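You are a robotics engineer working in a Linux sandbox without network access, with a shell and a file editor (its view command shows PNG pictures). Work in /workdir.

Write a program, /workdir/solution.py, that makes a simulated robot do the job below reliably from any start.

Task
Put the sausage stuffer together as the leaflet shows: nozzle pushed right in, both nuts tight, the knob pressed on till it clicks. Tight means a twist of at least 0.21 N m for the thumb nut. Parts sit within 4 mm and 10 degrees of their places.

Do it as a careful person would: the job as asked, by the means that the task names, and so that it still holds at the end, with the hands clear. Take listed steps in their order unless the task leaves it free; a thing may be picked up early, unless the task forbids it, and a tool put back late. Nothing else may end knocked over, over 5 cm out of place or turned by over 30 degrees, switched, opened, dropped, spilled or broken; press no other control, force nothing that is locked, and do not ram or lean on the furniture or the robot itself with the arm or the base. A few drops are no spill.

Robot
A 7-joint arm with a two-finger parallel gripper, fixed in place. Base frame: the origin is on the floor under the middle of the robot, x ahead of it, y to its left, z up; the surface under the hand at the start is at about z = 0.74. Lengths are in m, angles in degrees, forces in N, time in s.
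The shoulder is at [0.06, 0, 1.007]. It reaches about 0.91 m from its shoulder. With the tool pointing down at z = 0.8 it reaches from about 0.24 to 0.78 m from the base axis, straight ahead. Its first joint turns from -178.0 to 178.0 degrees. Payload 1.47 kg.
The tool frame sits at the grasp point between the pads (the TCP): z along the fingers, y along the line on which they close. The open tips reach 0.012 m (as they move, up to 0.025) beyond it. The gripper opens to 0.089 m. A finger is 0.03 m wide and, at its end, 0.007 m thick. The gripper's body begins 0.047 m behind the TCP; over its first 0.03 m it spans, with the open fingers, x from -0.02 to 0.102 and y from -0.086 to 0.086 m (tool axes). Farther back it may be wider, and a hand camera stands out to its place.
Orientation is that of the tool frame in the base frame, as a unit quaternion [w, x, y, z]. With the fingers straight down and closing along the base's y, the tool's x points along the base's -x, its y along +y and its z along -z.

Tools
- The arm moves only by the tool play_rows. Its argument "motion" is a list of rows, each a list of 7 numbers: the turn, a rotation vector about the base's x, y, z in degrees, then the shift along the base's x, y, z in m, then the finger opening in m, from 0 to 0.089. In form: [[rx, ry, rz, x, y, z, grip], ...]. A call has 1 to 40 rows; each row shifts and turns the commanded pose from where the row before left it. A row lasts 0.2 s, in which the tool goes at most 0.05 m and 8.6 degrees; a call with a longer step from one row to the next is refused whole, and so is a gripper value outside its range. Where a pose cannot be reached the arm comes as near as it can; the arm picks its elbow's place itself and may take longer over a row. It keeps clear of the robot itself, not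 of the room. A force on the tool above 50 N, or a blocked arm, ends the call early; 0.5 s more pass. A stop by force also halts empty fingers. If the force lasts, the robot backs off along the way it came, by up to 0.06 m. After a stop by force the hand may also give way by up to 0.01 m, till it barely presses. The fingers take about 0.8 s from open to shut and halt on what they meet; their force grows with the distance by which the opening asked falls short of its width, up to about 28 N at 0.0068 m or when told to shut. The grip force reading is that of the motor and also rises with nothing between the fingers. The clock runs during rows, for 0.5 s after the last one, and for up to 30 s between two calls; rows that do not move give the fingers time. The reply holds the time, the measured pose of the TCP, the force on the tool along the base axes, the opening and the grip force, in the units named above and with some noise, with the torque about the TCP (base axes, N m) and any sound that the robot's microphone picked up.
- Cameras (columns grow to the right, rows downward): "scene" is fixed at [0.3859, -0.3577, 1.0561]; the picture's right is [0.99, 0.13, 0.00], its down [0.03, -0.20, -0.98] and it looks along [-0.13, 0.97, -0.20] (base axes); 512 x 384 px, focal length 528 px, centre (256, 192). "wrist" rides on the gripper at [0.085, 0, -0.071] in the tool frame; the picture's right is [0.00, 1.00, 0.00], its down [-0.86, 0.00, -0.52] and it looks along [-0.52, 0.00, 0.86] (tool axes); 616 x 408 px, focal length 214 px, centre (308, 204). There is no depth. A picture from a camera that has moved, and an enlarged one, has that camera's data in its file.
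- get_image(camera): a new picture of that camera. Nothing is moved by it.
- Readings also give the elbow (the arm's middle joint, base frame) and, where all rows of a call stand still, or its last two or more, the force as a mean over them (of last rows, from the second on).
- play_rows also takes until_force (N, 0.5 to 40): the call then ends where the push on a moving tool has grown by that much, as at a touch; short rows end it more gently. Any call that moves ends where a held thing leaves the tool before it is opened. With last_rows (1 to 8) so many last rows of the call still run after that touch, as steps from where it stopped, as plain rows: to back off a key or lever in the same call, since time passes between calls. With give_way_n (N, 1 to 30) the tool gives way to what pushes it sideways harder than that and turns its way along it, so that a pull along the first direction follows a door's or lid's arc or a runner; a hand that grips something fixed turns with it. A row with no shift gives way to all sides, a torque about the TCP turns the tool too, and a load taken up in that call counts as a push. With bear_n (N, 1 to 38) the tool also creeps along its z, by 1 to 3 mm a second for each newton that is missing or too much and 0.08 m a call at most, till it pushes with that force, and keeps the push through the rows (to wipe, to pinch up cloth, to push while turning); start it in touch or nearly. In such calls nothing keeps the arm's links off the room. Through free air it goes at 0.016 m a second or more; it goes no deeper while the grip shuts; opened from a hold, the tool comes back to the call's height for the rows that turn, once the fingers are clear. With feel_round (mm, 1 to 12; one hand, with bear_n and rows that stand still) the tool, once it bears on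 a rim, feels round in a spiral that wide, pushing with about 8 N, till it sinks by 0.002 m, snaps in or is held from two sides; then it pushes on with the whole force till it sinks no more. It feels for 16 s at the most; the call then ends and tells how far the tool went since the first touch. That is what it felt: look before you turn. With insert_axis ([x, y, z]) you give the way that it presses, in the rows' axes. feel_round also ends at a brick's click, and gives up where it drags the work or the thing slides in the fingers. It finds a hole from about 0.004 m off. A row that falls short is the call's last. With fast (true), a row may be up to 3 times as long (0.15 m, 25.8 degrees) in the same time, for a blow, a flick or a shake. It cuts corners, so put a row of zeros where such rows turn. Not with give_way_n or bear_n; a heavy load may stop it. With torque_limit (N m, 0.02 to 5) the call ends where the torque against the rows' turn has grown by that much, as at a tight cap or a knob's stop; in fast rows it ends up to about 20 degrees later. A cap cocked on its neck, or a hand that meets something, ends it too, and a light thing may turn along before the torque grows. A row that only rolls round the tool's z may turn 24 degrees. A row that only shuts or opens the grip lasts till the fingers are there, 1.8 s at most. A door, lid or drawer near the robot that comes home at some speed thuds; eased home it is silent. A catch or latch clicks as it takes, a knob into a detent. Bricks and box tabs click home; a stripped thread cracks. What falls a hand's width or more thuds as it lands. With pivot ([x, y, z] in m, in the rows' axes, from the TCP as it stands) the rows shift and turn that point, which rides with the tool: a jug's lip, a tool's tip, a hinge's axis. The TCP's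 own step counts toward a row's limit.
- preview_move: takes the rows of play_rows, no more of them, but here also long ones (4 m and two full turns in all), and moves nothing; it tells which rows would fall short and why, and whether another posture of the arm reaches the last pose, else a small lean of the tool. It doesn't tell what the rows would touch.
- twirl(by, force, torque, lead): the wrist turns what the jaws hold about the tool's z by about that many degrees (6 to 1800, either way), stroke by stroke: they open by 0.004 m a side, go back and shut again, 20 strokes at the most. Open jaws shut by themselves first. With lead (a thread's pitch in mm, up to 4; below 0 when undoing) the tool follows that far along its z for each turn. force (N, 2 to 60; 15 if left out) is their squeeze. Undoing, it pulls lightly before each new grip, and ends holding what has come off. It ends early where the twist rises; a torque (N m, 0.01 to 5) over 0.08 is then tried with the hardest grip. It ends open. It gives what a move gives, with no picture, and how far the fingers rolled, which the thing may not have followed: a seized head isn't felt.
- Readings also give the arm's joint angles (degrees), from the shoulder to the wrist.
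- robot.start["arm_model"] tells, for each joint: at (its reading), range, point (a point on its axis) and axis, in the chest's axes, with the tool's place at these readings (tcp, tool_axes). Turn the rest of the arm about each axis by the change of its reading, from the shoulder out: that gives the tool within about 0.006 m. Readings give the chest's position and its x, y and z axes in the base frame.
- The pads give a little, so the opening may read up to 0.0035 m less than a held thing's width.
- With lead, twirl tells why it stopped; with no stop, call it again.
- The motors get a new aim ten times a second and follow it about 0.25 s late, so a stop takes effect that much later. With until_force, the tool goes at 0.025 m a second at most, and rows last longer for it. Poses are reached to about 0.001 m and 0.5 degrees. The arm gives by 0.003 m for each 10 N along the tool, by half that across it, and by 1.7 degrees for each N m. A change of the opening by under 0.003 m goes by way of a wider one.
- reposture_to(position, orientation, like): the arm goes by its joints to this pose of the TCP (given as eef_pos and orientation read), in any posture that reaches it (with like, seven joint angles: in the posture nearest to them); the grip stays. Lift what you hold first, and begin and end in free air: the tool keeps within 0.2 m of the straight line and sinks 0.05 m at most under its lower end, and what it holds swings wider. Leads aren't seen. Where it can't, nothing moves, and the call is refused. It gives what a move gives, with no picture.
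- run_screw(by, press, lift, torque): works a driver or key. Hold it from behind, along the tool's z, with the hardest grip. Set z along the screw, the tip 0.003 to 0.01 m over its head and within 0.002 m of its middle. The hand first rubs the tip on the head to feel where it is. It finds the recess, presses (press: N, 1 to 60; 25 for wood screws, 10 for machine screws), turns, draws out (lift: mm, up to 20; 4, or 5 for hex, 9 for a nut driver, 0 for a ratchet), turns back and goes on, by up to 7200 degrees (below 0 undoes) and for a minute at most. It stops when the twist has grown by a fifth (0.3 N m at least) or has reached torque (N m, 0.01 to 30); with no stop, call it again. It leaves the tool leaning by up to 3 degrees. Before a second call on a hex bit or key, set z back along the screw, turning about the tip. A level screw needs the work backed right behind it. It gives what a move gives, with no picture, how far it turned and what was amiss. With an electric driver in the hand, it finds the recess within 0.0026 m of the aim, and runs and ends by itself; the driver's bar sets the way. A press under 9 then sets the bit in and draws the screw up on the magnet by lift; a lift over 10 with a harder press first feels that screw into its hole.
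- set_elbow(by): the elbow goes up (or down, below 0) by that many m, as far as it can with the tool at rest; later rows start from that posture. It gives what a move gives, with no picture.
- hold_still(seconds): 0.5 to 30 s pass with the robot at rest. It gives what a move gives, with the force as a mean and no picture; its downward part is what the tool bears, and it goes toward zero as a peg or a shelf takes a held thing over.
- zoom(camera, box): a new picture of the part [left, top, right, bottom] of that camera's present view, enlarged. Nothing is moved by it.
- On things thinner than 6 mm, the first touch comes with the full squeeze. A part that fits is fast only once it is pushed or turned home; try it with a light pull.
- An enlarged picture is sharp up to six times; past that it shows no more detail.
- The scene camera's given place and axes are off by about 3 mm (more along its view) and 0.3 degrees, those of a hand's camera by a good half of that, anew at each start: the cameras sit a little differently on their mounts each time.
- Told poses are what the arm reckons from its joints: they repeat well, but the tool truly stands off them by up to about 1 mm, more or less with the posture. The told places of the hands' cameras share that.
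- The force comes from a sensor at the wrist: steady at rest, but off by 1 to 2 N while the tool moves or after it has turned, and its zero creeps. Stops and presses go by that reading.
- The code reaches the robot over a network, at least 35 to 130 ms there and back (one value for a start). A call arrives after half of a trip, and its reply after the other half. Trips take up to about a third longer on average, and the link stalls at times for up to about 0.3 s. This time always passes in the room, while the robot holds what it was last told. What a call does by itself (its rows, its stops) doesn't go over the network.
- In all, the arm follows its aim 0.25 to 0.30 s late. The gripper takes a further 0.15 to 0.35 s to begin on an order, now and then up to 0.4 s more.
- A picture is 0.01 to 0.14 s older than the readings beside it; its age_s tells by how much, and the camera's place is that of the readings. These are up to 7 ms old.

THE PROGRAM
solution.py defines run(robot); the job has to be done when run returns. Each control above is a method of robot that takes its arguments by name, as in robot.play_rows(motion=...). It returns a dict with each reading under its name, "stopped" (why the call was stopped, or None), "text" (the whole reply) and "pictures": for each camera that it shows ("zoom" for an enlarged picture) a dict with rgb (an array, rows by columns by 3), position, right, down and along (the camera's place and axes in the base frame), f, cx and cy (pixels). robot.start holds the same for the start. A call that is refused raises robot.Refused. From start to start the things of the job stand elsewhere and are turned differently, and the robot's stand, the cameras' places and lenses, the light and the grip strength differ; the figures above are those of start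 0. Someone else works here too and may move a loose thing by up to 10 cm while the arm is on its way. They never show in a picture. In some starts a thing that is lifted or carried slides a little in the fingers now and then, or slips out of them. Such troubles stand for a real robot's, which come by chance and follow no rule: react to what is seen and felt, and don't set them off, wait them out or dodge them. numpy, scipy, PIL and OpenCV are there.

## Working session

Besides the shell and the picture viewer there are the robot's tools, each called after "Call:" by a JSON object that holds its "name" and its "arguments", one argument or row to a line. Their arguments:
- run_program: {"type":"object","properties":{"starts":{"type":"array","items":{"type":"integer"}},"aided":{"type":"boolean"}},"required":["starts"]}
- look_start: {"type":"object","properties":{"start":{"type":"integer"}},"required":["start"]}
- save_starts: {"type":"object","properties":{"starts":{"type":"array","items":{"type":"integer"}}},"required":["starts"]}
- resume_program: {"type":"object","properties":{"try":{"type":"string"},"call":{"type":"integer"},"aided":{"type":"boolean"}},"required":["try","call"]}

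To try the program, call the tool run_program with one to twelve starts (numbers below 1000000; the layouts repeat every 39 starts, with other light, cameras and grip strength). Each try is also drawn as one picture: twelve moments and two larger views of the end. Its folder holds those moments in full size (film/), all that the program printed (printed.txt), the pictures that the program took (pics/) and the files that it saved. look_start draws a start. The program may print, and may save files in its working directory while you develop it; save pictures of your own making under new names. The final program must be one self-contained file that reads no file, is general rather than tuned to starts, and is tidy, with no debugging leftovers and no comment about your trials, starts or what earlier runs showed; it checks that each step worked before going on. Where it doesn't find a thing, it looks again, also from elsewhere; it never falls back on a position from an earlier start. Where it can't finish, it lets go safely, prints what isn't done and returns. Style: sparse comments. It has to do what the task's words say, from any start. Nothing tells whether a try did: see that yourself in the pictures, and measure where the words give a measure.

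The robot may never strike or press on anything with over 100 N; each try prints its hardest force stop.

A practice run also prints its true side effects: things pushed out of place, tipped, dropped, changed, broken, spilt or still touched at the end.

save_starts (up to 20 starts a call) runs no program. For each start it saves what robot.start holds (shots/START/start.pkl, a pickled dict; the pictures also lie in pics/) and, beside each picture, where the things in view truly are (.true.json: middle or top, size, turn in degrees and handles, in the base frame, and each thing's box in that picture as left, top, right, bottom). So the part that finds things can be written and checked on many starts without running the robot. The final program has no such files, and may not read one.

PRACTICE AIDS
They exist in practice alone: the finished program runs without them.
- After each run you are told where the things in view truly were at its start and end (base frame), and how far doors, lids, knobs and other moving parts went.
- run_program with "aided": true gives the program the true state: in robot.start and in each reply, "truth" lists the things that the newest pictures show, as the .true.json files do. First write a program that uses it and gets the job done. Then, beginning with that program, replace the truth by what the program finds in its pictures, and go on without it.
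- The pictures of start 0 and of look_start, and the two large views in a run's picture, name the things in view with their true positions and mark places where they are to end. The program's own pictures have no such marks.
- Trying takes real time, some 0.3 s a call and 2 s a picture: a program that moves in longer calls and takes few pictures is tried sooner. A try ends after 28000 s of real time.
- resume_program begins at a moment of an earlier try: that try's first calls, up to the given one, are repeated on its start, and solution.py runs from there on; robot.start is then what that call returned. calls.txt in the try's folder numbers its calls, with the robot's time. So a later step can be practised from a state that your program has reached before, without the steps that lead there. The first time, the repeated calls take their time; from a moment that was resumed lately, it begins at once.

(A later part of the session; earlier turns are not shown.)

View /workdir/tmp/ly.png

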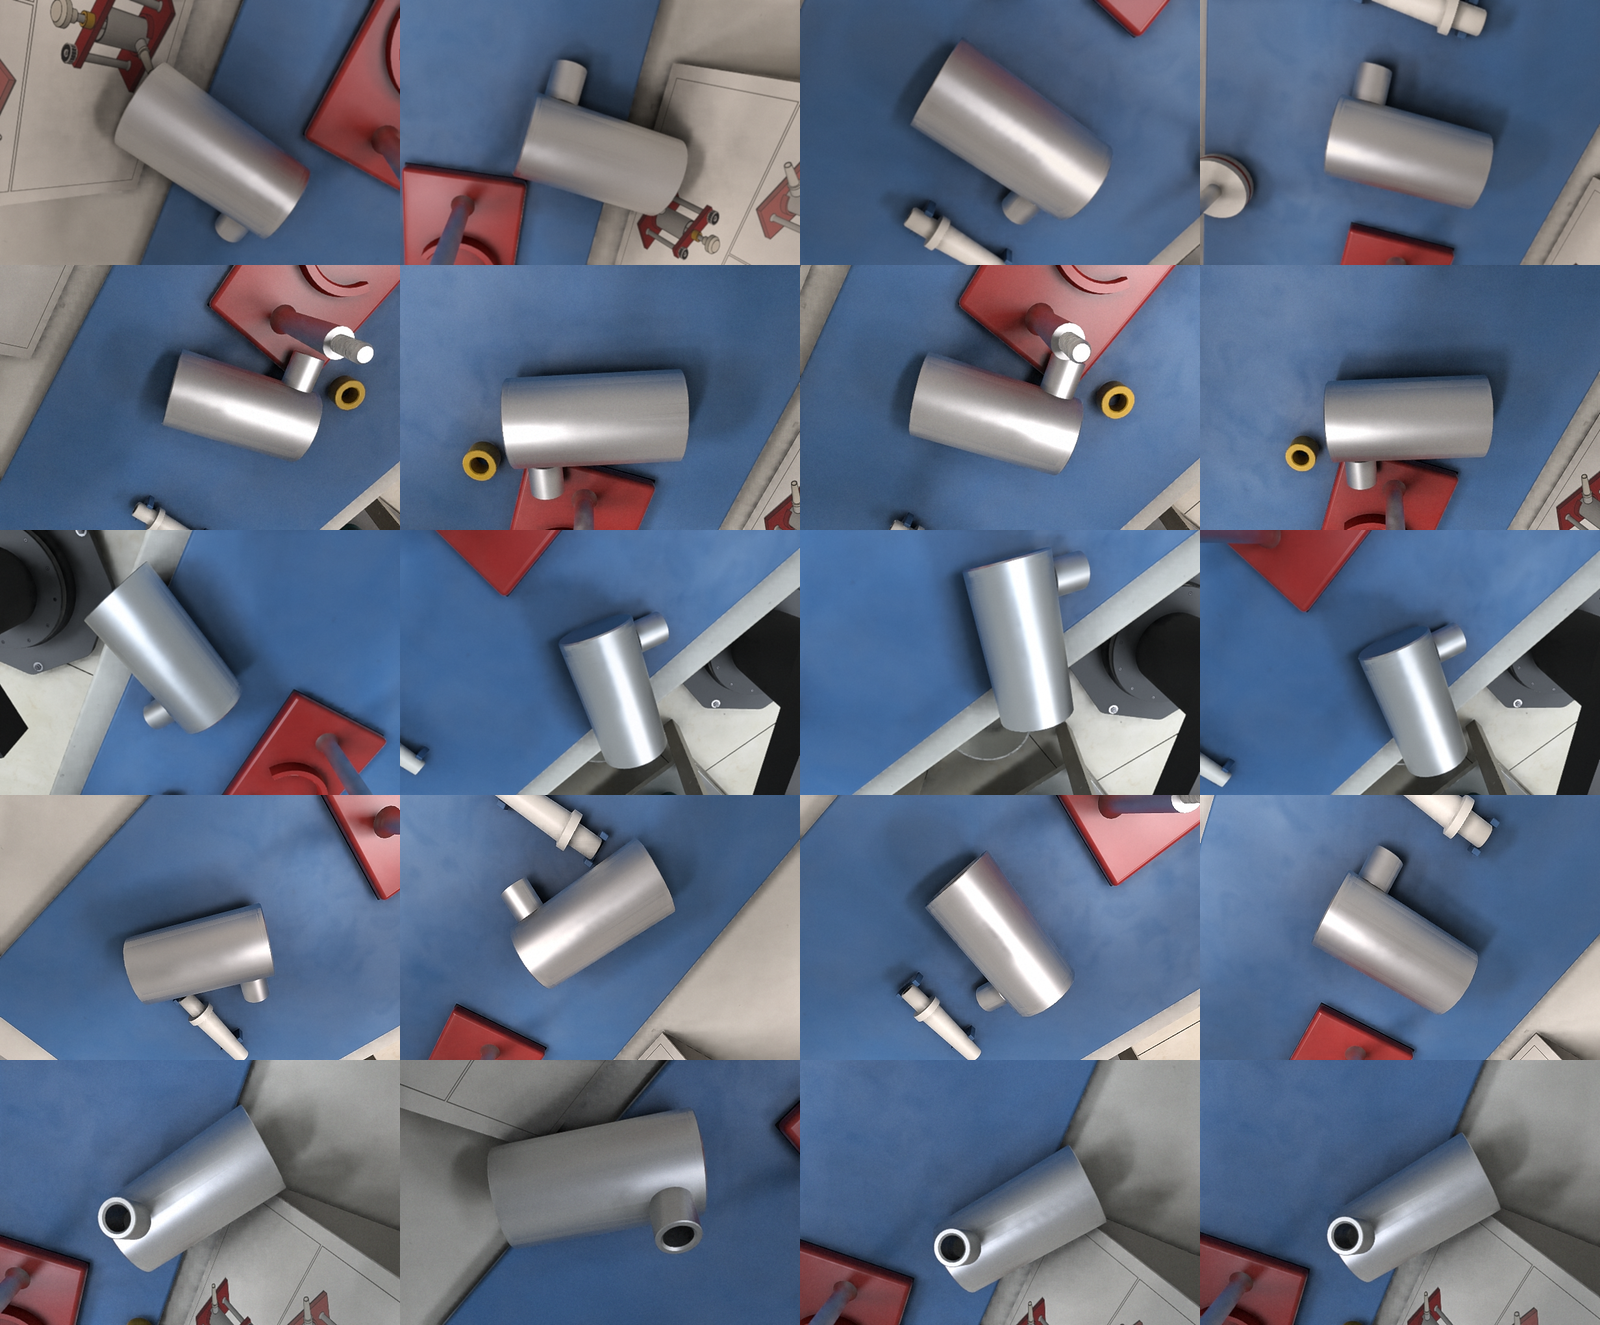

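```bash
cd /workdir && wc -l src/*.py && cat build.sh && cat src/a_geometry.py
```

```text
  289 src/a_geometry.py
  222 src/b_vision.py
  180 src/c_arm.py
  210 src/d_bench.py
  226 src/e_plan.py
  510 src/f_job.py
   47 src/z_dev.py
 1684 total
#!/bin/sh
# sh build.sh [dev] [extra.py]; without dev, the log(...) and report(...) lines are dropped
cd /workdir
if [ "$1" = dev ]; then cat src/[a-y]_*.py > solution.py; [ -n "$2" ] && cat "$2" >> solution.py; cat src/z_dev.py >> solution.py
else cat src/[a-y]_*.py | grep -v '^ *\(log\|report\)(' > solution.py; fi
python3 -m py_compile solution.py && wc -l solution.py
"""Assembles the sausage stuffer: barrel, nozzle, piston, crossbar, two nuts, stop ring, knob.

Parts are found by matching their shapes to the cameras' pictures. Poses are 4 x 4 matrices in
the base frame; lengths are in metres, except for the shapes, which are drawn in millimetres.
"""
import re
from contextlib import suppress
from functools import cached_property, lru_cache
from itertools import product
from typing import NamedTuple

import cv2
import numpy as np
from scipy.spatial.transform import Rotation

MM = 0.001
X, Y, Z = np.eye(3)
TABLE_TOP = 0.74
BOARD_TOP = 0.754
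RED, YELLOW, BLACK, WHITE, STEEL, BLUE = range(6)


# ---------------------------------------------------------------- geometry

def unit(v):
    return v / (np.linalg.norm(v, axis=-1, keepdims=True) + 1e-12)


def wrap(angle):
    return (angle + 180) % 360 - 180


def bearing(v):
    return np.degrees(np.arctan2(v[..., 1], v[..., 0]))


def angle_between(a, b):
    return np.degrees(np.arccos(np.clip((unit(a) * unit(b)).sum(-1), -1, 1)))


def shift(v):
    pose = np.eye(4)
    pose[:3, 3] = v
    return pose


def turn(rotvec, about=(0, 0, 0)):
    pose = np.eye(4)
    pose[:3, :3] = Rotation.from_rotvec(rotvec, degrees=True).as_matrix()
    pose[:3, 3] = about - pose[:3, :3] @ about
    return pose


def inverse(pose):
    return np.linalg.inv(pose)


def swing(a, b):
    """The smallest turn that takes direction a to direction b."""
    return turn(unit(np.cross(a, b)) * angle_between(a, b))


def apply(pose, points):
    return points @ pose[:3, :3].T + pose[:3, 3]


def difference(a, b):
    """Rotation vector (degrees) and shift that lead from pose a to pose b."""
    spin = Rotation.from_matrix(b[:3, :3] @ a[:3, :3].T).as_rotvec(degrees=True)
    return spin, b[:3, 3] - a[:3, 3]


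def turn_between(a, b):
    """The angle between the orientations of poses."""
    return np.degrees(np.arccos(np.clip(((a * b)[..., :3, :3].sum((-1, -2)) - 1) / 2, -1, 1)))


def spread(length, spacing):
    count = max(1, int(np.ceil(length / spacing)))
    return (np.arange(count) + 0.5) / count


def thin(rows, most):
    return rows if len(rows) <= most else rows[np.linspace(0, len(rows) - 1, most).astype(int)]


def crossing(solids, points, ways, margin):
    """Where the lines points + t * ways enter and leave each convex solid, grown by margin."""
    depth = solids[..., :3] @ points.T + solids[..., 3:] - margin
    rate = solids[..., :3] @ np.atleast_2d(ways).T
    rate = np.where(np.abs(rate) < 1e-9, 1e-9, rate)
    t = -depth / rate
    return np.where(rate < 0, t, -np.inf).max(1), np.where(rate > 0, t, np.inf).min(1)


def blocked(solids, points, eye, margin):
    if not len(solids) or not len(points):
        return np.zeros(len(points), bool)
    enter, leave = crossing(solids, points, eye - points, margin)
    return ((np.maximum(enter, 0) < leave) & (leave < 1)).any(0)


class Shape:
    """A rigid body as convex solids, sharp edges and coloured surface points."""
    SIDES = 12

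    def __init__(self, spacing=4):
        self.spacing = spacing
        self.solids = np.zeros((0, self.SIDES + 2, 4))
        self.edges = np.zeros((0, 4, 3))     # point, tangent, normals of the two faces
        self.flanks = np.zeros((0, 9))       # centre, axis, radius, normal (outward, along)
        self.skin = np.zeros((0, 7))         # point, normal, colour

    def _solid(self, planes, at):
        planes = np.array(planes, float) * [1, 1, 1, MM]
        planes = np.resize(planes, (self.SIDES + 2, 4)) @ inverse(at)
        self.solids = np.concatenate([self.solids, planes[None]])

    def _edge(self, points, tangents, first, second, at):
        rows = np.stack(np.broadcast_arrays(points * MM, tangents, first, second), 1) @ at[:3, :3].T
        rows[:, 0] += at[:3, 3]
        self.edges = np.concatenate([self.edges, rows])

    def _patch(self, points, normals, colour, at):
        normals = np.broadcast_to(normals, points.shape) @ at[:3, :3].T
        rows = np.c_[apply(at, points * MM), normals, np.full(len(points), colour)]
        self.skin = np.concatenate([self.skin, rows])

    def _spokes(self, radius, gap=0):
        share = spread(max(2 * np.pi * radius, 14 * self.spacing), self.spacing)
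        angle = np.radians(-90 + gap + share * (360 - 2 * gap))
        return np.c_[np.cos(angle), np.sin(angle), 0 * angle]

    def lathe(self, profile, at=np.eye(4), gap=0):
        """A turned body. profile: (radius, height, colour) round its section, anticlockwise."""
        corners = np.array([corner[:2] for corner in profile], float)
        steps = np.roll(corners, -1, 0) - corners
        normals = unit(steps[:, ::-1] * [1, -1])
        for i, ((r, z), (dr, dz), (nr, nz)) in enumerate(zip(corners, steps, normals)):
            if r > 0:
                out = self._spokes(r, gap)
                before = out * normals[i - 1, 0] + Z * normals[i - 1, 1]
                self._edge(out * r + Z * z, np.cross(Z, out), before, out * nr + Z * nz, at)
            if dz < 0:
                continue
            for share in spread(np.hypot(dr, dz), self.spacing):
                radius, height = r + share * dr, z + share * dz
                out = self._spokes(radius, gap)
                self._patch(out * radius + Z * height, out * nr + Z * nz, profile[i][2], at)
                if dz > 2 and not gap:
                    row = np.r_[apply(at, Z * height * MM), at[:3, 2], radius * MM, nr, nz]
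                    self.flanks = np.concatenate([self.flanks, row[None]])
            if dz > 0:
                reach = (nr * r + nz * z) - nr * r * (1 - np.cos(np.pi / self.SIDES))
                sides = [(nr * np.cos(a), nr * np.sin(a), nz, -reach)
                         for a in np.arange(self.SIDES) * 2 * np.pi / self.SIDES]
                self._solid(sides + [(0, 0, -1, z), (0, 0, 1, -z - dz)], at)
        return self

    def block(self, low, high, colour, at=np.eye(4)):
        low, high = np.minimum(low, high), np.maximum(low, high)
        size, axes = high - low, np.eye(3)
        self._solid([(*-axes[i], low[i]) for i in range(3)] + [(*axes[i], -high[i]) for i in range(3)], at)
        for i, j, k in ((0, 1, 2), (1, 2, 0), (2, 0, 1)):
            line = low + np.outer(spread(size[i], self.spacing), axes[i] * size[i])
            sheet = (line[:, None] + np.outer(spread(size[j], self.spacing), axes[j] * size[j])).reshape(-1, 3)
            for a in (0, 1):
                self._patch(sheet + a * axes[k] * size[k], axes[k] * (2 * a - 1), colour, at)
                for b in (0, 1):
                    points = line + a * axes[k] * size[k] + b * axes[j] * size[j]
                    self._edge(points, axes[i], axes[k] * (2 * a - 1), axes[j] * (2 * b - 1), at)
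        return self

    def sampled(self, spacing):
        self.spacing = spacing
        return self

    def hole(self, x, radius, heights):
        out = self._spokes(radius)
        for height, facing in zip(heights, (-Z, Z)):
            self._edge(out * radius + X * x + Z * height, np.cross(Z, out), facing, -out, np.eye(4))
        self.skin = self.skin[np.hypot(self.skin[:, 0] / MM - x, self.skin[:, 1] / MM) > radius + 1]
        return self

    @cached_property
    def points(self):
        return np.concatenate([self.edges[:, 0], self.skin[:, :3]])

    @cached_property
    def bounds(self):
        middle = (self.points.min(0) + self.points.max(0)) / 2
        return middle, np.linalg.norm(self.points - middle, axis=1).max()

    def outline(self, eye):
        """Edge points facing the eye, as rows: point, tangent, whether it lies on a contour."""
        facing = np.einsum('nij,nj->ni', self.edges[:, 2:], eye - self.edges[:, 0]) > 0
        rows = [np.c_[self.edges[:, 0], self.edges[:, 1], ~facing.all(1)][facing.any(1)]]
        centre, axis = self.flanks[:, :3], self.flanks[:, 3:6]
        radius, nr, nz = self.flanks[:, 6:].T[:, :, None]
        height = ((eye - centre) * axis).sum(1, keepdims=True)
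        across = eye - centre - height * axis
        cosine = (nr * radius - nz * height) / (nr * np.linalg.norm(across, axis=1, keepdims=True) + 1e-9)
        for side in (-1, 1):
            out = cosine * unit(across) + side * np.sqrt(np.maximum(1 - cosine ** 2, 0)) * np.cross(axis, unit(across))
            found = np.c_[centre + radius * out, nr * axis - nz * out, np.ones(len(out))]
            rows.append(found[np.abs(cosine[:, 0]) < 1])
        rows = np.concatenate(rows)
        return rows[~blocked(self.solids, rows[:, :3], eye, -0.15 * MM)]

    def face(self, eye, most):
        """Some surface points that the eye sees, as rows: point, colour."""
        toward = (self.skin[:, 3:6] * unit(eye - self.skin[:, :3])).sum(1)
        rows = thin(self.skin[toward > 0.3], most)
        return rows[~blocked(self.solids, rows[:, :3], eye, -0.15 * MM)][:, [0, 1, 2, 6]]


# ---------------------------------------------------------------- the things

POST_X = 64 * MM
OUTLET = shift(Z * 20 * MM) @ turn(X * 90)

BOARD = Shape(25).block((-440, -150, -14), (440, 150, 0), BLUE)
CRADLE = Shape().block((-18, -17, 4), (18, 1, 15), BLUE).block((-18, -17, 71), (18, 1, 82), BLUE)
FRAME = Shape(11).block((-89.7, -49.8, 0), (89.7, 49.8, 11.5), RED).sampled(5)
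FRAME.lathe([(31, 14, RED), (36, 14, RED), (36, 27.5, RED), (31, 27.5, RED)], gap=29)
for post_x in (-POST_X, POST_X):
    FRAME.lathe([(0, 14, STEEL), (7, 14, STEEL), (7, 125, STEEL), (4, 125, STEEL), (4, 151, STEEL),
                 (3, 153, STEEL), (0, 153, STEEL)], shift(X * post_x))
TUBE, BARREL = (Shape(6).lathe([(0, 0, STEEL), (28.8, 0, STEEL), (28.8, 110, STEEL), (25.4, 110, STEEL),
                                (25.4, 4, STEEL), (0, 4, STEEL)]).sampled(3) for _ in range(2))
BARREL.lathe([(9.2, 28, STEEL), (12, 28, STEEL), (12, 51.5, STEEL), (9.2, 51.5, STEEL)], OUTLET)
NOZZLE = Shape().lathe([(4.5, 0, WHITE), (7.7, 0, WHITE), (7.7, 18, WHITE), (13, 18, WHITE), (13, 24.2, WHITE),
                        (10.2, 24.2, WHITE), (7.5, 87.7, WHITE), (4.5, 87.7, WHITE)])
PISTON = Shape(5).lathe([(0, 0, WHITE), (25.4, 0, STEEL), (25.4, 18, WHITE), (6, 18, STEEL), (6, 154.2, STEEL),
                         (4, 154.2, STEEL), (4, 165.8, STEEL), (3, 167, STEEL), (0, 167, STEEL)])
CROSSBAR = Shape(5).block((-80, -15, 0), (80, 15, 13), RED)
CROSSBAR.hole(-64, 4.7, (0, 13)).hole(0, 7, (0, 13)).hole(64, 4.7, (0, 13))
NUT = Shape(3).lathe([(4.2, 0, YELLOW), (8, 0, YELLOW), (8, 7.5, BLACK), (15, 7.5, BLACK), (15, 18, BLACK),
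                      (4.2, 18, BLACK)])
RING = Shape(3).lathe([(6.5, 0, YELLOW), (12, 0, YELLOW), (12, 17.8, YELLOW), (6.5, 17.8, YELLOW)])
KNOB = Shape().lathe([(4.5, 0, WHITE), (10, 0, WHITE), (10, 18, WHITE), (21, 18, WHITE), (21, 28.2, WHITE),
                      (15, 34, WHITE), (0, 34, WHITE)])


def finger_reach(opening):
    """How far the finger tips stand beyond the TCP."""
    return np.sqrt(0.055 ** 2 - (opening / 2 - 0.009) ** 2) - 0.030


@lru_cache(maxsize=None)
def hand_shape(opening_mm):
    half, tip = opening_mm / 2, finger_reach(opening_mm * MM) / MM
    hand = Shape(9)
    for side in (-1, 1):
        hand.block((-15, side * half, tip - 40), (15, side * (half + 8), tip), BLACK)
        hand.block((-16, side * half, tip - 56), (16, side * (half + 20), tip - 34), BLACK)
        hand.block((-16, side * 10, -95), (16, side * max(half + 42, 60), tip - 50), BLACK)
    hand.sampled(20)
    hand.block((-29, -52, -85), (29, 52, -47), WHITE)
    hand.block((-40, -54, -185), (40, 54, -85), WHITE)
    hand.block((-60, -19, -124), (-30, 19, -80), BLACK)
    hand.block((30, -8, -136), (90, 8, -88), BLACK)
    hand.block((72, -16, -106), (113, 16, -63), BLACK)
    hand.block((-55, -55, -290), (55, 55, -185), WHITE)
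    return hand


class Thing:
    """A shape with its present pose; pose is None while it is lost."""

    def __init__(self, name, shape, pose=None):
        self.name, self.shape, self.pose = name, shape, pose
        self.middle, self.radius = shape.bounds

    @property
    def centre(self):
        return apply(self.pose, self.middle)

    @property
    def solids(self):
        return self.shape.solids @ inverse(self.pose)

    @property
    def points(self):
        return apply(self.pose, self.shape.points)


def hand_at(pose, opening):
    return Thing('hand', hand_shape(round(opening / MM)), pose)
```

```bash
cd /workdir && cat src/b_vision.py src/c_arm.py
```

```text
# ---------------------------------------------------------------- pictures

FINE = (3 * MM, 1.5 * MM, 0.8 * MM)
COARSE = (7 * MM, *FINE)


def ramp(value, zero, one):
    return np.clip((value - zero) / (one - zero), 0, 1)


def camera_pose(picture):
    pose = shift(picture['position'])
    pose[:3, :3] = Rotation.from_matrix(np.c_[picture['right'], picture['down'], picture['along']]).as_matrix()
    return pose


class View:
    """One picture with its camera. mount is the camera's pose in the tool frame."""
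    BINS = 8

    def __init__(self, picture, mount, hand):
        self.rgb = picture['rgb'].astype(np.float32)
        self.mount, self.hand = mount, hand
        self.f, self.middle = picture['f'], np.array([picture['cx'], picture['cy']])
        self.size = np.array(self.rgb.shape[1::-1])
        red, green, blue = cv2.blur(self.rgb, (5, 5)).transpose(2, 0, 1)
        board = (blue > 1.6 * red + 5) & (blue > 1.15 * green)
        self.rgb /= np.percentile(blue[board], 60) if board.mean() > 0.02 else 140
        self._levels, self._maps = {}, {}

    @property
    def pose(self):
        return self.hand.pose @ self.mount

    @property
    def eye(self):
        return self.pose[:3, 3]

    def project(self, points):
        local = apply(inverse(self.pose), points)
        depth = np.maximum(local[..., 2], 1e-3)
        return self.middle + self.f * local[..., :2] / depth[..., None], depth

    def shows(self, points, others):
        """Which points lie in the picture, clear of the hand and the other things."""
        pixels, _ = self.project(points)
        seen = ((pixels > 3) & (pixels < self.size - 3)).all(1)
        if seen.any():
            middle = points[seen].mean(0)
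            extent = np.linalg.norm(points[seen] - middle, axis=1).max()
            way = self.eye - middle
            for other in [self.hand, *others]:
                share = np.clip((other.centre - middle) @ way / (way @ way), 0, 1)
                if np.linalg.norm(middle + share * way - other.centre) < other.radius + extent:
                    margin = 0.7 * MM if other is self.hand else -0.1 * MM
                    seen[seen] = ~blocked(other.solids, points[seen], self.eye, margin)
        return seen

    def level(self, grain, depth):
        """The number of halvings after which a pixel is about grain wide at this depth."""
        return int(np.clip(np.round(np.log2(grain * self.f / depth)), 0, 4))

    def image(self, level):
        if level not in self._levels:
            small = cv2.resize(self.rgb, None, fx=0.5 ** level, fy=0.5 ** level, interpolation=cv2.INTER_AREA)
            self._levels[level] = cv2.GaussianBlur(small, (0, 0), 0.7)
        return self._levels[level]

    def maps(self, level):
        """Per pixel, from 0 to 1: an edge in each of BINS directions, then each colour."""
        if level not in self._maps:
            image = self.image(level)
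            gx, gy = (cv2.Sobel(np.sqrt(image + 0.02), cv2.CV_32F, *order) / 8 for order in ((1, 0), (0, 1)))
            slopes = [np.linalg.norm(gx * np.cos(a) + gy * np.sin(a), axis=2)
                      for a in np.arange(self.BINS, dtype=np.float32) * np.pi / self.BINS]
            steepest = cv2.dilate(np.max(slopes, 0), np.ones((5, 5)))
            edges = [ramp(slopes[i] - slopes[i - self.BINS // 2], 0.004, 0.022) * ramp(slopes[i] / (steepest + 1e-6), 0.15, 0.6)
                     for i in range(self.BINS)]
            r, g, b = image.transpose(2, 0, 1)
            top, low = image.max(2), image.min(2)
            red = ramp((r - np.maximum(g, b)) / (top + 0.1), 0.1, 0.28)
            yellow = ramp((np.minimum(r, g) - b) / (top + 0.1), 0.14, 0.3) * ramp(g / (r + 0.01), 0.45, 0.6)
            blue = ramp((b - r) / (top + 0.1), 0.25, 0.42)
            plain = (1 - red) * (1 - yellow) * (1 - blue)
            colours = [red * (1 - yellow), yellow, plain * ramp(top, 0.95, 0.72), plain * ramp(low, 0.45, 0.75),
                       0.6 + 0.4 * plain, blue]
            self._maps[level] = np.array(edges + colours, np.float32)
        return self._maps[level]

    def read(self, level, layers, points):
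        maps = self.maps(level)
        pixels = (self.project(points)[0] * 0.5 ** level).astype(int)
        return maps[layers, pixels[..., 1].clip(0, maps.shape[1] - 1), pixels[..., 0].clip(0, maps.shape[2] - 1)]

    def edge_points(self, shape, pose, others, contours=False, most=900):
        """The shape's visible edge points, their normals in the picture, and the share in view."""
        rows = shape.outline(apply(inverse(pose), self.eye))
        rows = thin(rows[rows[:, 6] > 0] if contours else rows, most)
        points, tangents = apply(pose, rows[:, :3]), rows[:, 3:6] @ pose[:3, :3].T
        seen = self.shows(points, others)
        points, tangents = points[seen], tangents[seen]
        along = unit(self.project(points + tangents * 1e-4)[0] - self.project(points)[0])
        return points, along[:, ::-1] * [1, -1], seen.sum() / max(len(seen), 1)

    def edge_offsets(self, points, normals, reach):
        """How far along its normal the picture's edge lies from each point, and how clear it is."""
        pixels, depth = self.project(points)
        level = self.level(reach / 5, np.median(depth))
        step = np.maximum(reach / 5 * self.f / depth * 0.5 ** level, 0.45)
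        steps = np.arange(-8, 9)
        line = pixels[:, None] * 0.5 ** level - 0.5 + (normals * step[:, None])[:, None] * steps[:, None]
        aside = (normals[:, ::-1] * [1, -1] * step[:, None])[:, None]
        profile = sum(cv2.remap(self.image(level), (line + k * aside).astype(np.float32), None, cv2.INTER_LINEAR,
                                borderMode=cv2.BORDER_REPLICATE) for k in (-1.5, 0, 1.5)) / 3
        profile = np.sqrt(profile + 0.02)
        slope = np.linalg.norm(profile[:, 2:] - profile[:, :-2], axis=2) / (2 * step[:, None])
        left, here, right = slope[:, :-2], slope[:, 1:-1], slope[:, 2:]
        merit = np.sqrt(here) * np.exp(-(steps[2:-2] / 6) ** 2) * ((here >= left) & (here > right))
        best = np.arange(len(points)), merit.argmax(1)
        fine = 0.5 * (left[best] - right[best]) / np.minimum(left[best] - 2 * here[best] + right[best], -1e-9)
        offset = (steps[2:-2][best[1]] + fine.clip(-1, 1)) * step * 2 ** level * depth / self.f
        return offset, ramp(here[best], 0.004, 0.025) * (merit[best] > 0)


def likeness(shape, pose, views, others, grain, shifts=np.zeros((1, 3)), most=90):
    """How well the pictures show the shape at each shift from pose (0 to 1), and how much is in view."""
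    total, weight, best_share = np.zeros(len(shifts)), 0, 0
    for view in views:
        points, normals, share = view.edge_points(shape, pose, others, True, most)
        face = shape.face(apply(inverse(pose), view.eye), 50)
        spots = apply(pose, face[:, :3])
        seen = view.shows(spots, others)
        if len(points) < 6 or seen.sum() < 2:
            continue
        depth = np.median(view.project(points)[1])
        level = view.level(max(grain, 0.006 * depth), depth)
        bins = np.round(bearing(normals) / 180 * View.BINS).astype(int) % View.BINS
        edges = view.read(level, bins, points + shifts[:, None]).mean(1)
        colours = view.read(level, View.BINS + face[seen, 3].astype(int), spots[seen] + shifts[:, None]).mean(1)
        total += share * edges * colours
        weight += share
        best_share = max(best_share, share)
    return total / max(weight, 1e-9), best_share


def fit(thing, views, others, slack, reaches=FINE, axes=np.eye(3), riders=(), calibrate=False):
    """Moves the thing, and the riders with it, onto its edges in the pictures.

    slack: how far it may be off, as turns (degrees) about and shifts along the three axes.
    With calibrate, the mount of the pictures' camera is fitted too.
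    """
    slack = np.r_[np.radians(slack[:3]), slack[3:], np.array([0.005] * 3 + [0.003] * 3) * calibrate]
    group, moved = [thing, *riders], np.zeros(12)
    for reach in np.repeat(reaches, 2):
        rows, offsets, weights = [], [], []
        for view, member in product(views, group):
            hiders = [other for other in {*others, *group} if other is not member]
            points, normals, _ = view.edge_points(member.shape, member.pose, hiders)
            if len(points) < 6:
                continue
            offset, clear = view.edge_offsets(points, normals, reach)
            local = apply(inverse(view.pose), points)
            push = np.c_[normals, -(normals * local[:, :2]).sum(1) / local[:, 2]]
            world = push @ view.pose[:3, :3].T
            rows.append(np.c_[np.cross(points - thing.centre, world) @ axes, world @ axes, -np.cross(local, push), -push])
            offsets.append(offset)
            weights.append(clear / (0.6 * MM + local[:, 2] / view.f) ** 2)
        if not rows:
            return
        rows, offsets, weights = np.concatenate(rows) * slack, np.concatenate(offsets), np.concatenate(weights)
        step = np.zeros(12)
        for _ in range(5):
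            weighted = rows.T * weights / (1 + ((offsets - rows @ step) / (reach / 3)) ** 2)
            step = np.linalg.solve(weighted @ rows + np.eye(12), weighted @ offsets - moved)
        moved += step
        spin, slide, camera_spin, camera_slide = (step * slack).reshape(4, 3)
        motion = shift(axes @ slide) @ turn(np.degrees(axes @ spin), thing.centre)
        for member in group:
            member.pose = motion @ member.pose
        if calibrate:
            views[0].mount[:] = views[0].mount @ shift(camera_slide) @ turn(np.degrees(camera_spin))


class Imprint:
    """The edges of a held part just where a picture showed them, by which to follow it if it slides."""

    def __init__(self, part, view):
        points, normals, _ = view.edge_points(part.shape, part.pose, [])
        across = normals @ view.pose[:3, :2].T
        for reach in FINE[1:]:
            offsets, clear = view.edge_offsets(points, normals, reach)
            points = points + across * offsets[:, None]
        tangents = np.cross(across, view.pose[:3, 2]) @ part.pose[:3, :3]
        self.rows = np.c_[apply(inverse(part.pose), points), tangents, clear][clear > 0.6]
        self.bounds, self.solids = part.shape.bounds, part.shape.solids

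    def outline(self, _eye):
        return self.rows

    def support(self, pose, view):
        """The share of the edges that the picture shows at this pose."""
        points, normals, _ = view.edge_points(self, pose, [])
        if len(points) < 6:
            return 0
        offsets, clear = view.edge_offsets(points, normals, FINE[-1])
        near = abs(offsets) < 0.2 * MM + 0.0012 * view.project(points)[1]
        return np.average(near & (clear > 0.2), weights=normals[:, 1] ** 2 + 0.05)

    def track(self, pose, view):
        """The part's pose, changed only if the picture clearly shows it elsewhere."""
        best = self.support(pose, view), pose
        if best[0] < 0.6:
            needed, tool = best[0] + 0.2, view.hand.pose
            for drop, spin in product((0, 3, -3, 6, 10, 15), (0, 8, -8)):
                guess = Thing('held', self, shift(-Z * drop * MM) @ turn(tool[:3, 1] * spin, tool[:3, 3]) @ pose)
                fit(guess, [view], [], (1, 6, 1, 3 * MM, 0.4 * MM, 4 * MM), axes=tool[:3, :3])
                support = self.support(guess.pose, view)
                if support > max(needed, best[0] + 0.02):
                    best = support, guess.pose
        return best[1]


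# ---------------------------------------------------------------- the arm

SHOULDER = np.array([0.06, 0, 1.007])
UPPER_ARM, FOREARM, WRIST_OFFSET, HAND_LENGTH = 0.2977, 0.3512, 0.076, 0.247
WIDE_OPEN = 0.088
TOUCH = 6


class Failure(Exception):
    """The job cannot be finished."""


class Upset(Exception):
    """A step went wrong in a way that a new look and a new try may mend."""


class Slip(Upset):
    """The part is not in the fingers."""


class Jam(Upset):
    """The part does not come back out of its seat."""


def tool_pose(position, azimuth, lean=0):
    """Fingers down, camera side toward azimuth, finger tips swung toward that side by lean."""
    azimuth, lean = np.broadcast_arrays(azimuth, lean)
    angles = np.stack([azimuth, -lean, np.full(lean.shape, 180)], -1)
    pose = np.tile(np.eye(4), lean.shape + (1, 1))
    rotations = Rotation.from_euler('ZYX', angles.reshape(-1, 3), degrees=True)
    pose[..., :3, :3] = rotations.as_matrix().reshape(lean.shape + (3, 3))
    pose[..., :3, 3] = position
    return pose


def heading(azimuth):
    return np.stack([np.cos(np.radians(azimuth)), np.sin(np.radians(azimuth)), 0 * azimuth], -1)


def station(pose):
    """A tool pose as seen from the shoulder: radius, bearing, height, camera side, lean."""
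    arm = pose[..., :3, 3] - SHOULDER
    azimuth = bearing(pose[..., :3, 1]) + 90
    lean = np.degrees(np.arctan2((pose[..., :3, 2] * heading(azimuth)).sum(-1), -pose[..., 2, 2]))
    return np.stack([np.hypot(arm[..., 0], arm[..., 1]), bearing(arm), pose[..., 2, 3],
                     wrap(azimuth - bearing(arm)), lean], -1)


def at_station(stations):
    radius, direction, height, side, lean = np.moveaxis(stations, -1, 0)
    position = SHOULDER * [1, 1, 0] + heading(direction) * radius[..., None] + Z * height[..., None]
    return tool_pose(position, direction + side, lean)


def posture(pose):
    """Joint angles with the elbow straight up, and a strain that passes 1 where that posture fails."""
    def about(axis, a, b):
        return np.degrees(np.arctan2((np.cross(a, b) * axis).sum(-1), (a * b).sum(-1)))

    fingers = pose[..., :3, 2]
    flange = pose[..., :3, 3] - HAND_LENGTH * fingers - SHOULDER
    offset = unit(flange * [1, 1, 0])
    for _ in range(6):
        wrist = flange - WRIST_OFFSET * offset
        span, flat = np.linalg.norm(wrist, axis=-1), np.hypot(wrist[..., 0], wrist[..., 1])
        rise = np.degrees(np.arctan2(wrist[..., 2], flat))
        at_wrist, at_shoulder = (np.degrees(np.arccos(np.clip((a * a + span ** 2 - b * b) / (2 * a * span), -1, 1)))
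                                 for a, b in ((FOREARM, UPPER_ARM), (UPPER_ARM, FOREARM)))
        pitch = np.radians(rise - at_wrist - 12.75)[..., None]
        forearm = heading(bearing(wrist)) * np.cos(pitch) + Z * np.sin(pitch)
        hinge = unit(np.cross(forearm, fingers))
        offset = np.cross(fingers, hinge)
    q2 = 90 - rise - at_shoulder - 10.15
    q5 = about(forearm, heading(bearing(wrist) + 90), hinge)
    q6 = angle_between(forearm, fingers)
    q7 = about(fingers, offset, pose[..., :3, 0])
    joints = np.stack([bearing(wrist), q2, 0 * q2, at_wrist + at_shoulder + 22.9, q5, q6, q7], -1)
    camera = pose[..., :3, 3] + pose[..., :3, :3] @ np.array([0.1, 0, -0.07]) - SHOULDER
    limits = [(span - 0.60) / 0.043, (0.19 - span) / 0.05, (0.16 - flat) / 0.05, (24 - q6) / 12, (abs(q5) - 60) / 35,
              (abs(q7) - 150) / 28, (0.16 - np.hypot(camera[..., 0], camera[..., 1])) / 0.06]
    return joints, np.maximum(np.max(limits, 0), 0)


class Arm:
    """Moves the robot and takes its pictures."""

    def __init__(self, robot):
        self.robot, self.reading = robot, robot.start
        self.aim, self.opening = self.pose, WIDE_OPEN
        self.clicked = False
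        self.wrist_view, self.scene_view = (
            View(picture, inverse(self.pose) @ camera_pose(picture), self.hand)
            for picture in (robot.start['pictures']['wrist'], robot.start['pictures']['scene']))

    @property
    def pose(self):
        pose = shift(self.reading['eef_pos'])
        pose[:3, :3] = Rotation.from_quat(np.roll(self.reading['orientation'], -1)).as_matrix()
        return pose

    @property
    def width(self):
        return self.reading['grip_width']

    @property
    def hand(self):
        return hand_at(self.pose, self.width)

    def look(self, points=None, margin=0):
        """A new picture from the hand, enlarged round the points if any are given."""
        whole = self.wrist_view
        if points is None:
            return View(self.robot.get_image(camera='wrist')['pictures']['wrist'], whole.mount, self.hand)
        points = np.reshape(points, (-1, 1, 3)) + margin * np.r_[np.eye(3), -np.eye(3)]
        pixels = whole.project(apply(whole.hand.pose @ inverse(self.pose), points))[0].clip(0, whole.size)
        low, high = pixels.min((0, 1)) - 8, pixels.max((0, 1)) + 8
        half = whole.size / 2 * np.clip(((high - low) / whole.size).max(), 1 / 6, 1)
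        middle = ((low + high) / 2).clip(half, whole.size - half)
        box = np.r_[middle - half, middle + half].clip(0, np.tile(whole.size, 2))
        return View(self.robot.zoom(camera='wrist', box=box.tolist())['pictures']['zoom'], whole.mount, self.hand)

    def call(self, control, **arguments):
        """Runs one of the robot's controls; True if it was cut short."""
        self.reading = getattr(self.robot, control)(**arguments)
        stopped, text = self.reading['stopped'] or '', self.reading['text']
        cut_short = bool(stopped) or 'out of reach' in text
        self.clicked |= bool(re.search('heard:.*(snap|click)', text))
        if cut_short or control != 'play_rows' or 'bear_n' in arguments:
            self.aim = self.pose
        if 'left the tool' in stopped:
            raise Slip('the part slipped out of the fingers')
        if 'passed its limit' in stopped or 'blocked' in stopped:
            raise Upset(stopped)
        return cut_short

    def play(self, steps, **options):
        """Plays steps (turn and shift); True if they were cut short."""
        rows = [[*map(float, step), float(self.opening)] for step in steps]
        return any(self.call('play_rows', motion=rows[i:i + 40], **options) for i in range(0, len(rows), 40))

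    def follow(self, poses, stride=0.035, rest=0, **options):
        steps = []
        for pose in poses:
            spin, slide = difference(self.aim, pose)
            count = int(max(np.linalg.norm(slide) / stride, np.linalg.norm(spin) / 8.3)) + 1
            steps += [np.r_[spin, slide] / count] * count
            self.aim = pose
        return self.play(steps + [np.zeros(6)] * rest, **options)

    def nudge(self, by, stride=0.012):
        self.follow([shift(by) @ self.aim], stride, rest=1)

    def place_exactly(self, pose):
        self.follow([pose], 0.015, rest=1)
        slide = difference(self.pose, pose)[1]
        if 0.8 * MM < np.linalg.norm(slide) < 5 * MM:
            self.play([np.r_[0, 0, 0, 0.7 * slide], np.zeros(6)])

    def feel(self, by, force=TOUCH, stride=0.004):
        """Shifts the tool until it meets something; True if it did."""
        return self.follow([shift(by) @ self.aim], stride, until_force=force)

    def grip(self, opening):
        self.opening = min(opening, WIDE_OPEN)
        self.play([np.zeros(6)])

    def unwind(self, position, side):
        """Rolls the upright tool round to that camera side, the way that the last joint allows."""
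        azimuth = bearing(self.aim[:3, 1]) + 90
        by_joint = self.reading['joint angles'][6] + side
        roll = by_joint + wrap(bearing(position - SHOULDER) + side - azimuth - by_joint)
        self.follow(tool_pose(position, azimuth + roll * np.linspace(0, 1, int(abs(roll) / 8) + 2)), rest=1)

    def repose(self, pose):
        """Goes to pose by the joints, ending with the elbow up."""
        quaternion = np.roll(Rotation.from_matrix(pose[:3, :3]).as_quat(), 1)
        self.call('reposture_to', position=pose[:3, 3].tolist(), orientation=quaternion.tolist(),
                  like=posture(pose)[0].tolist())
```

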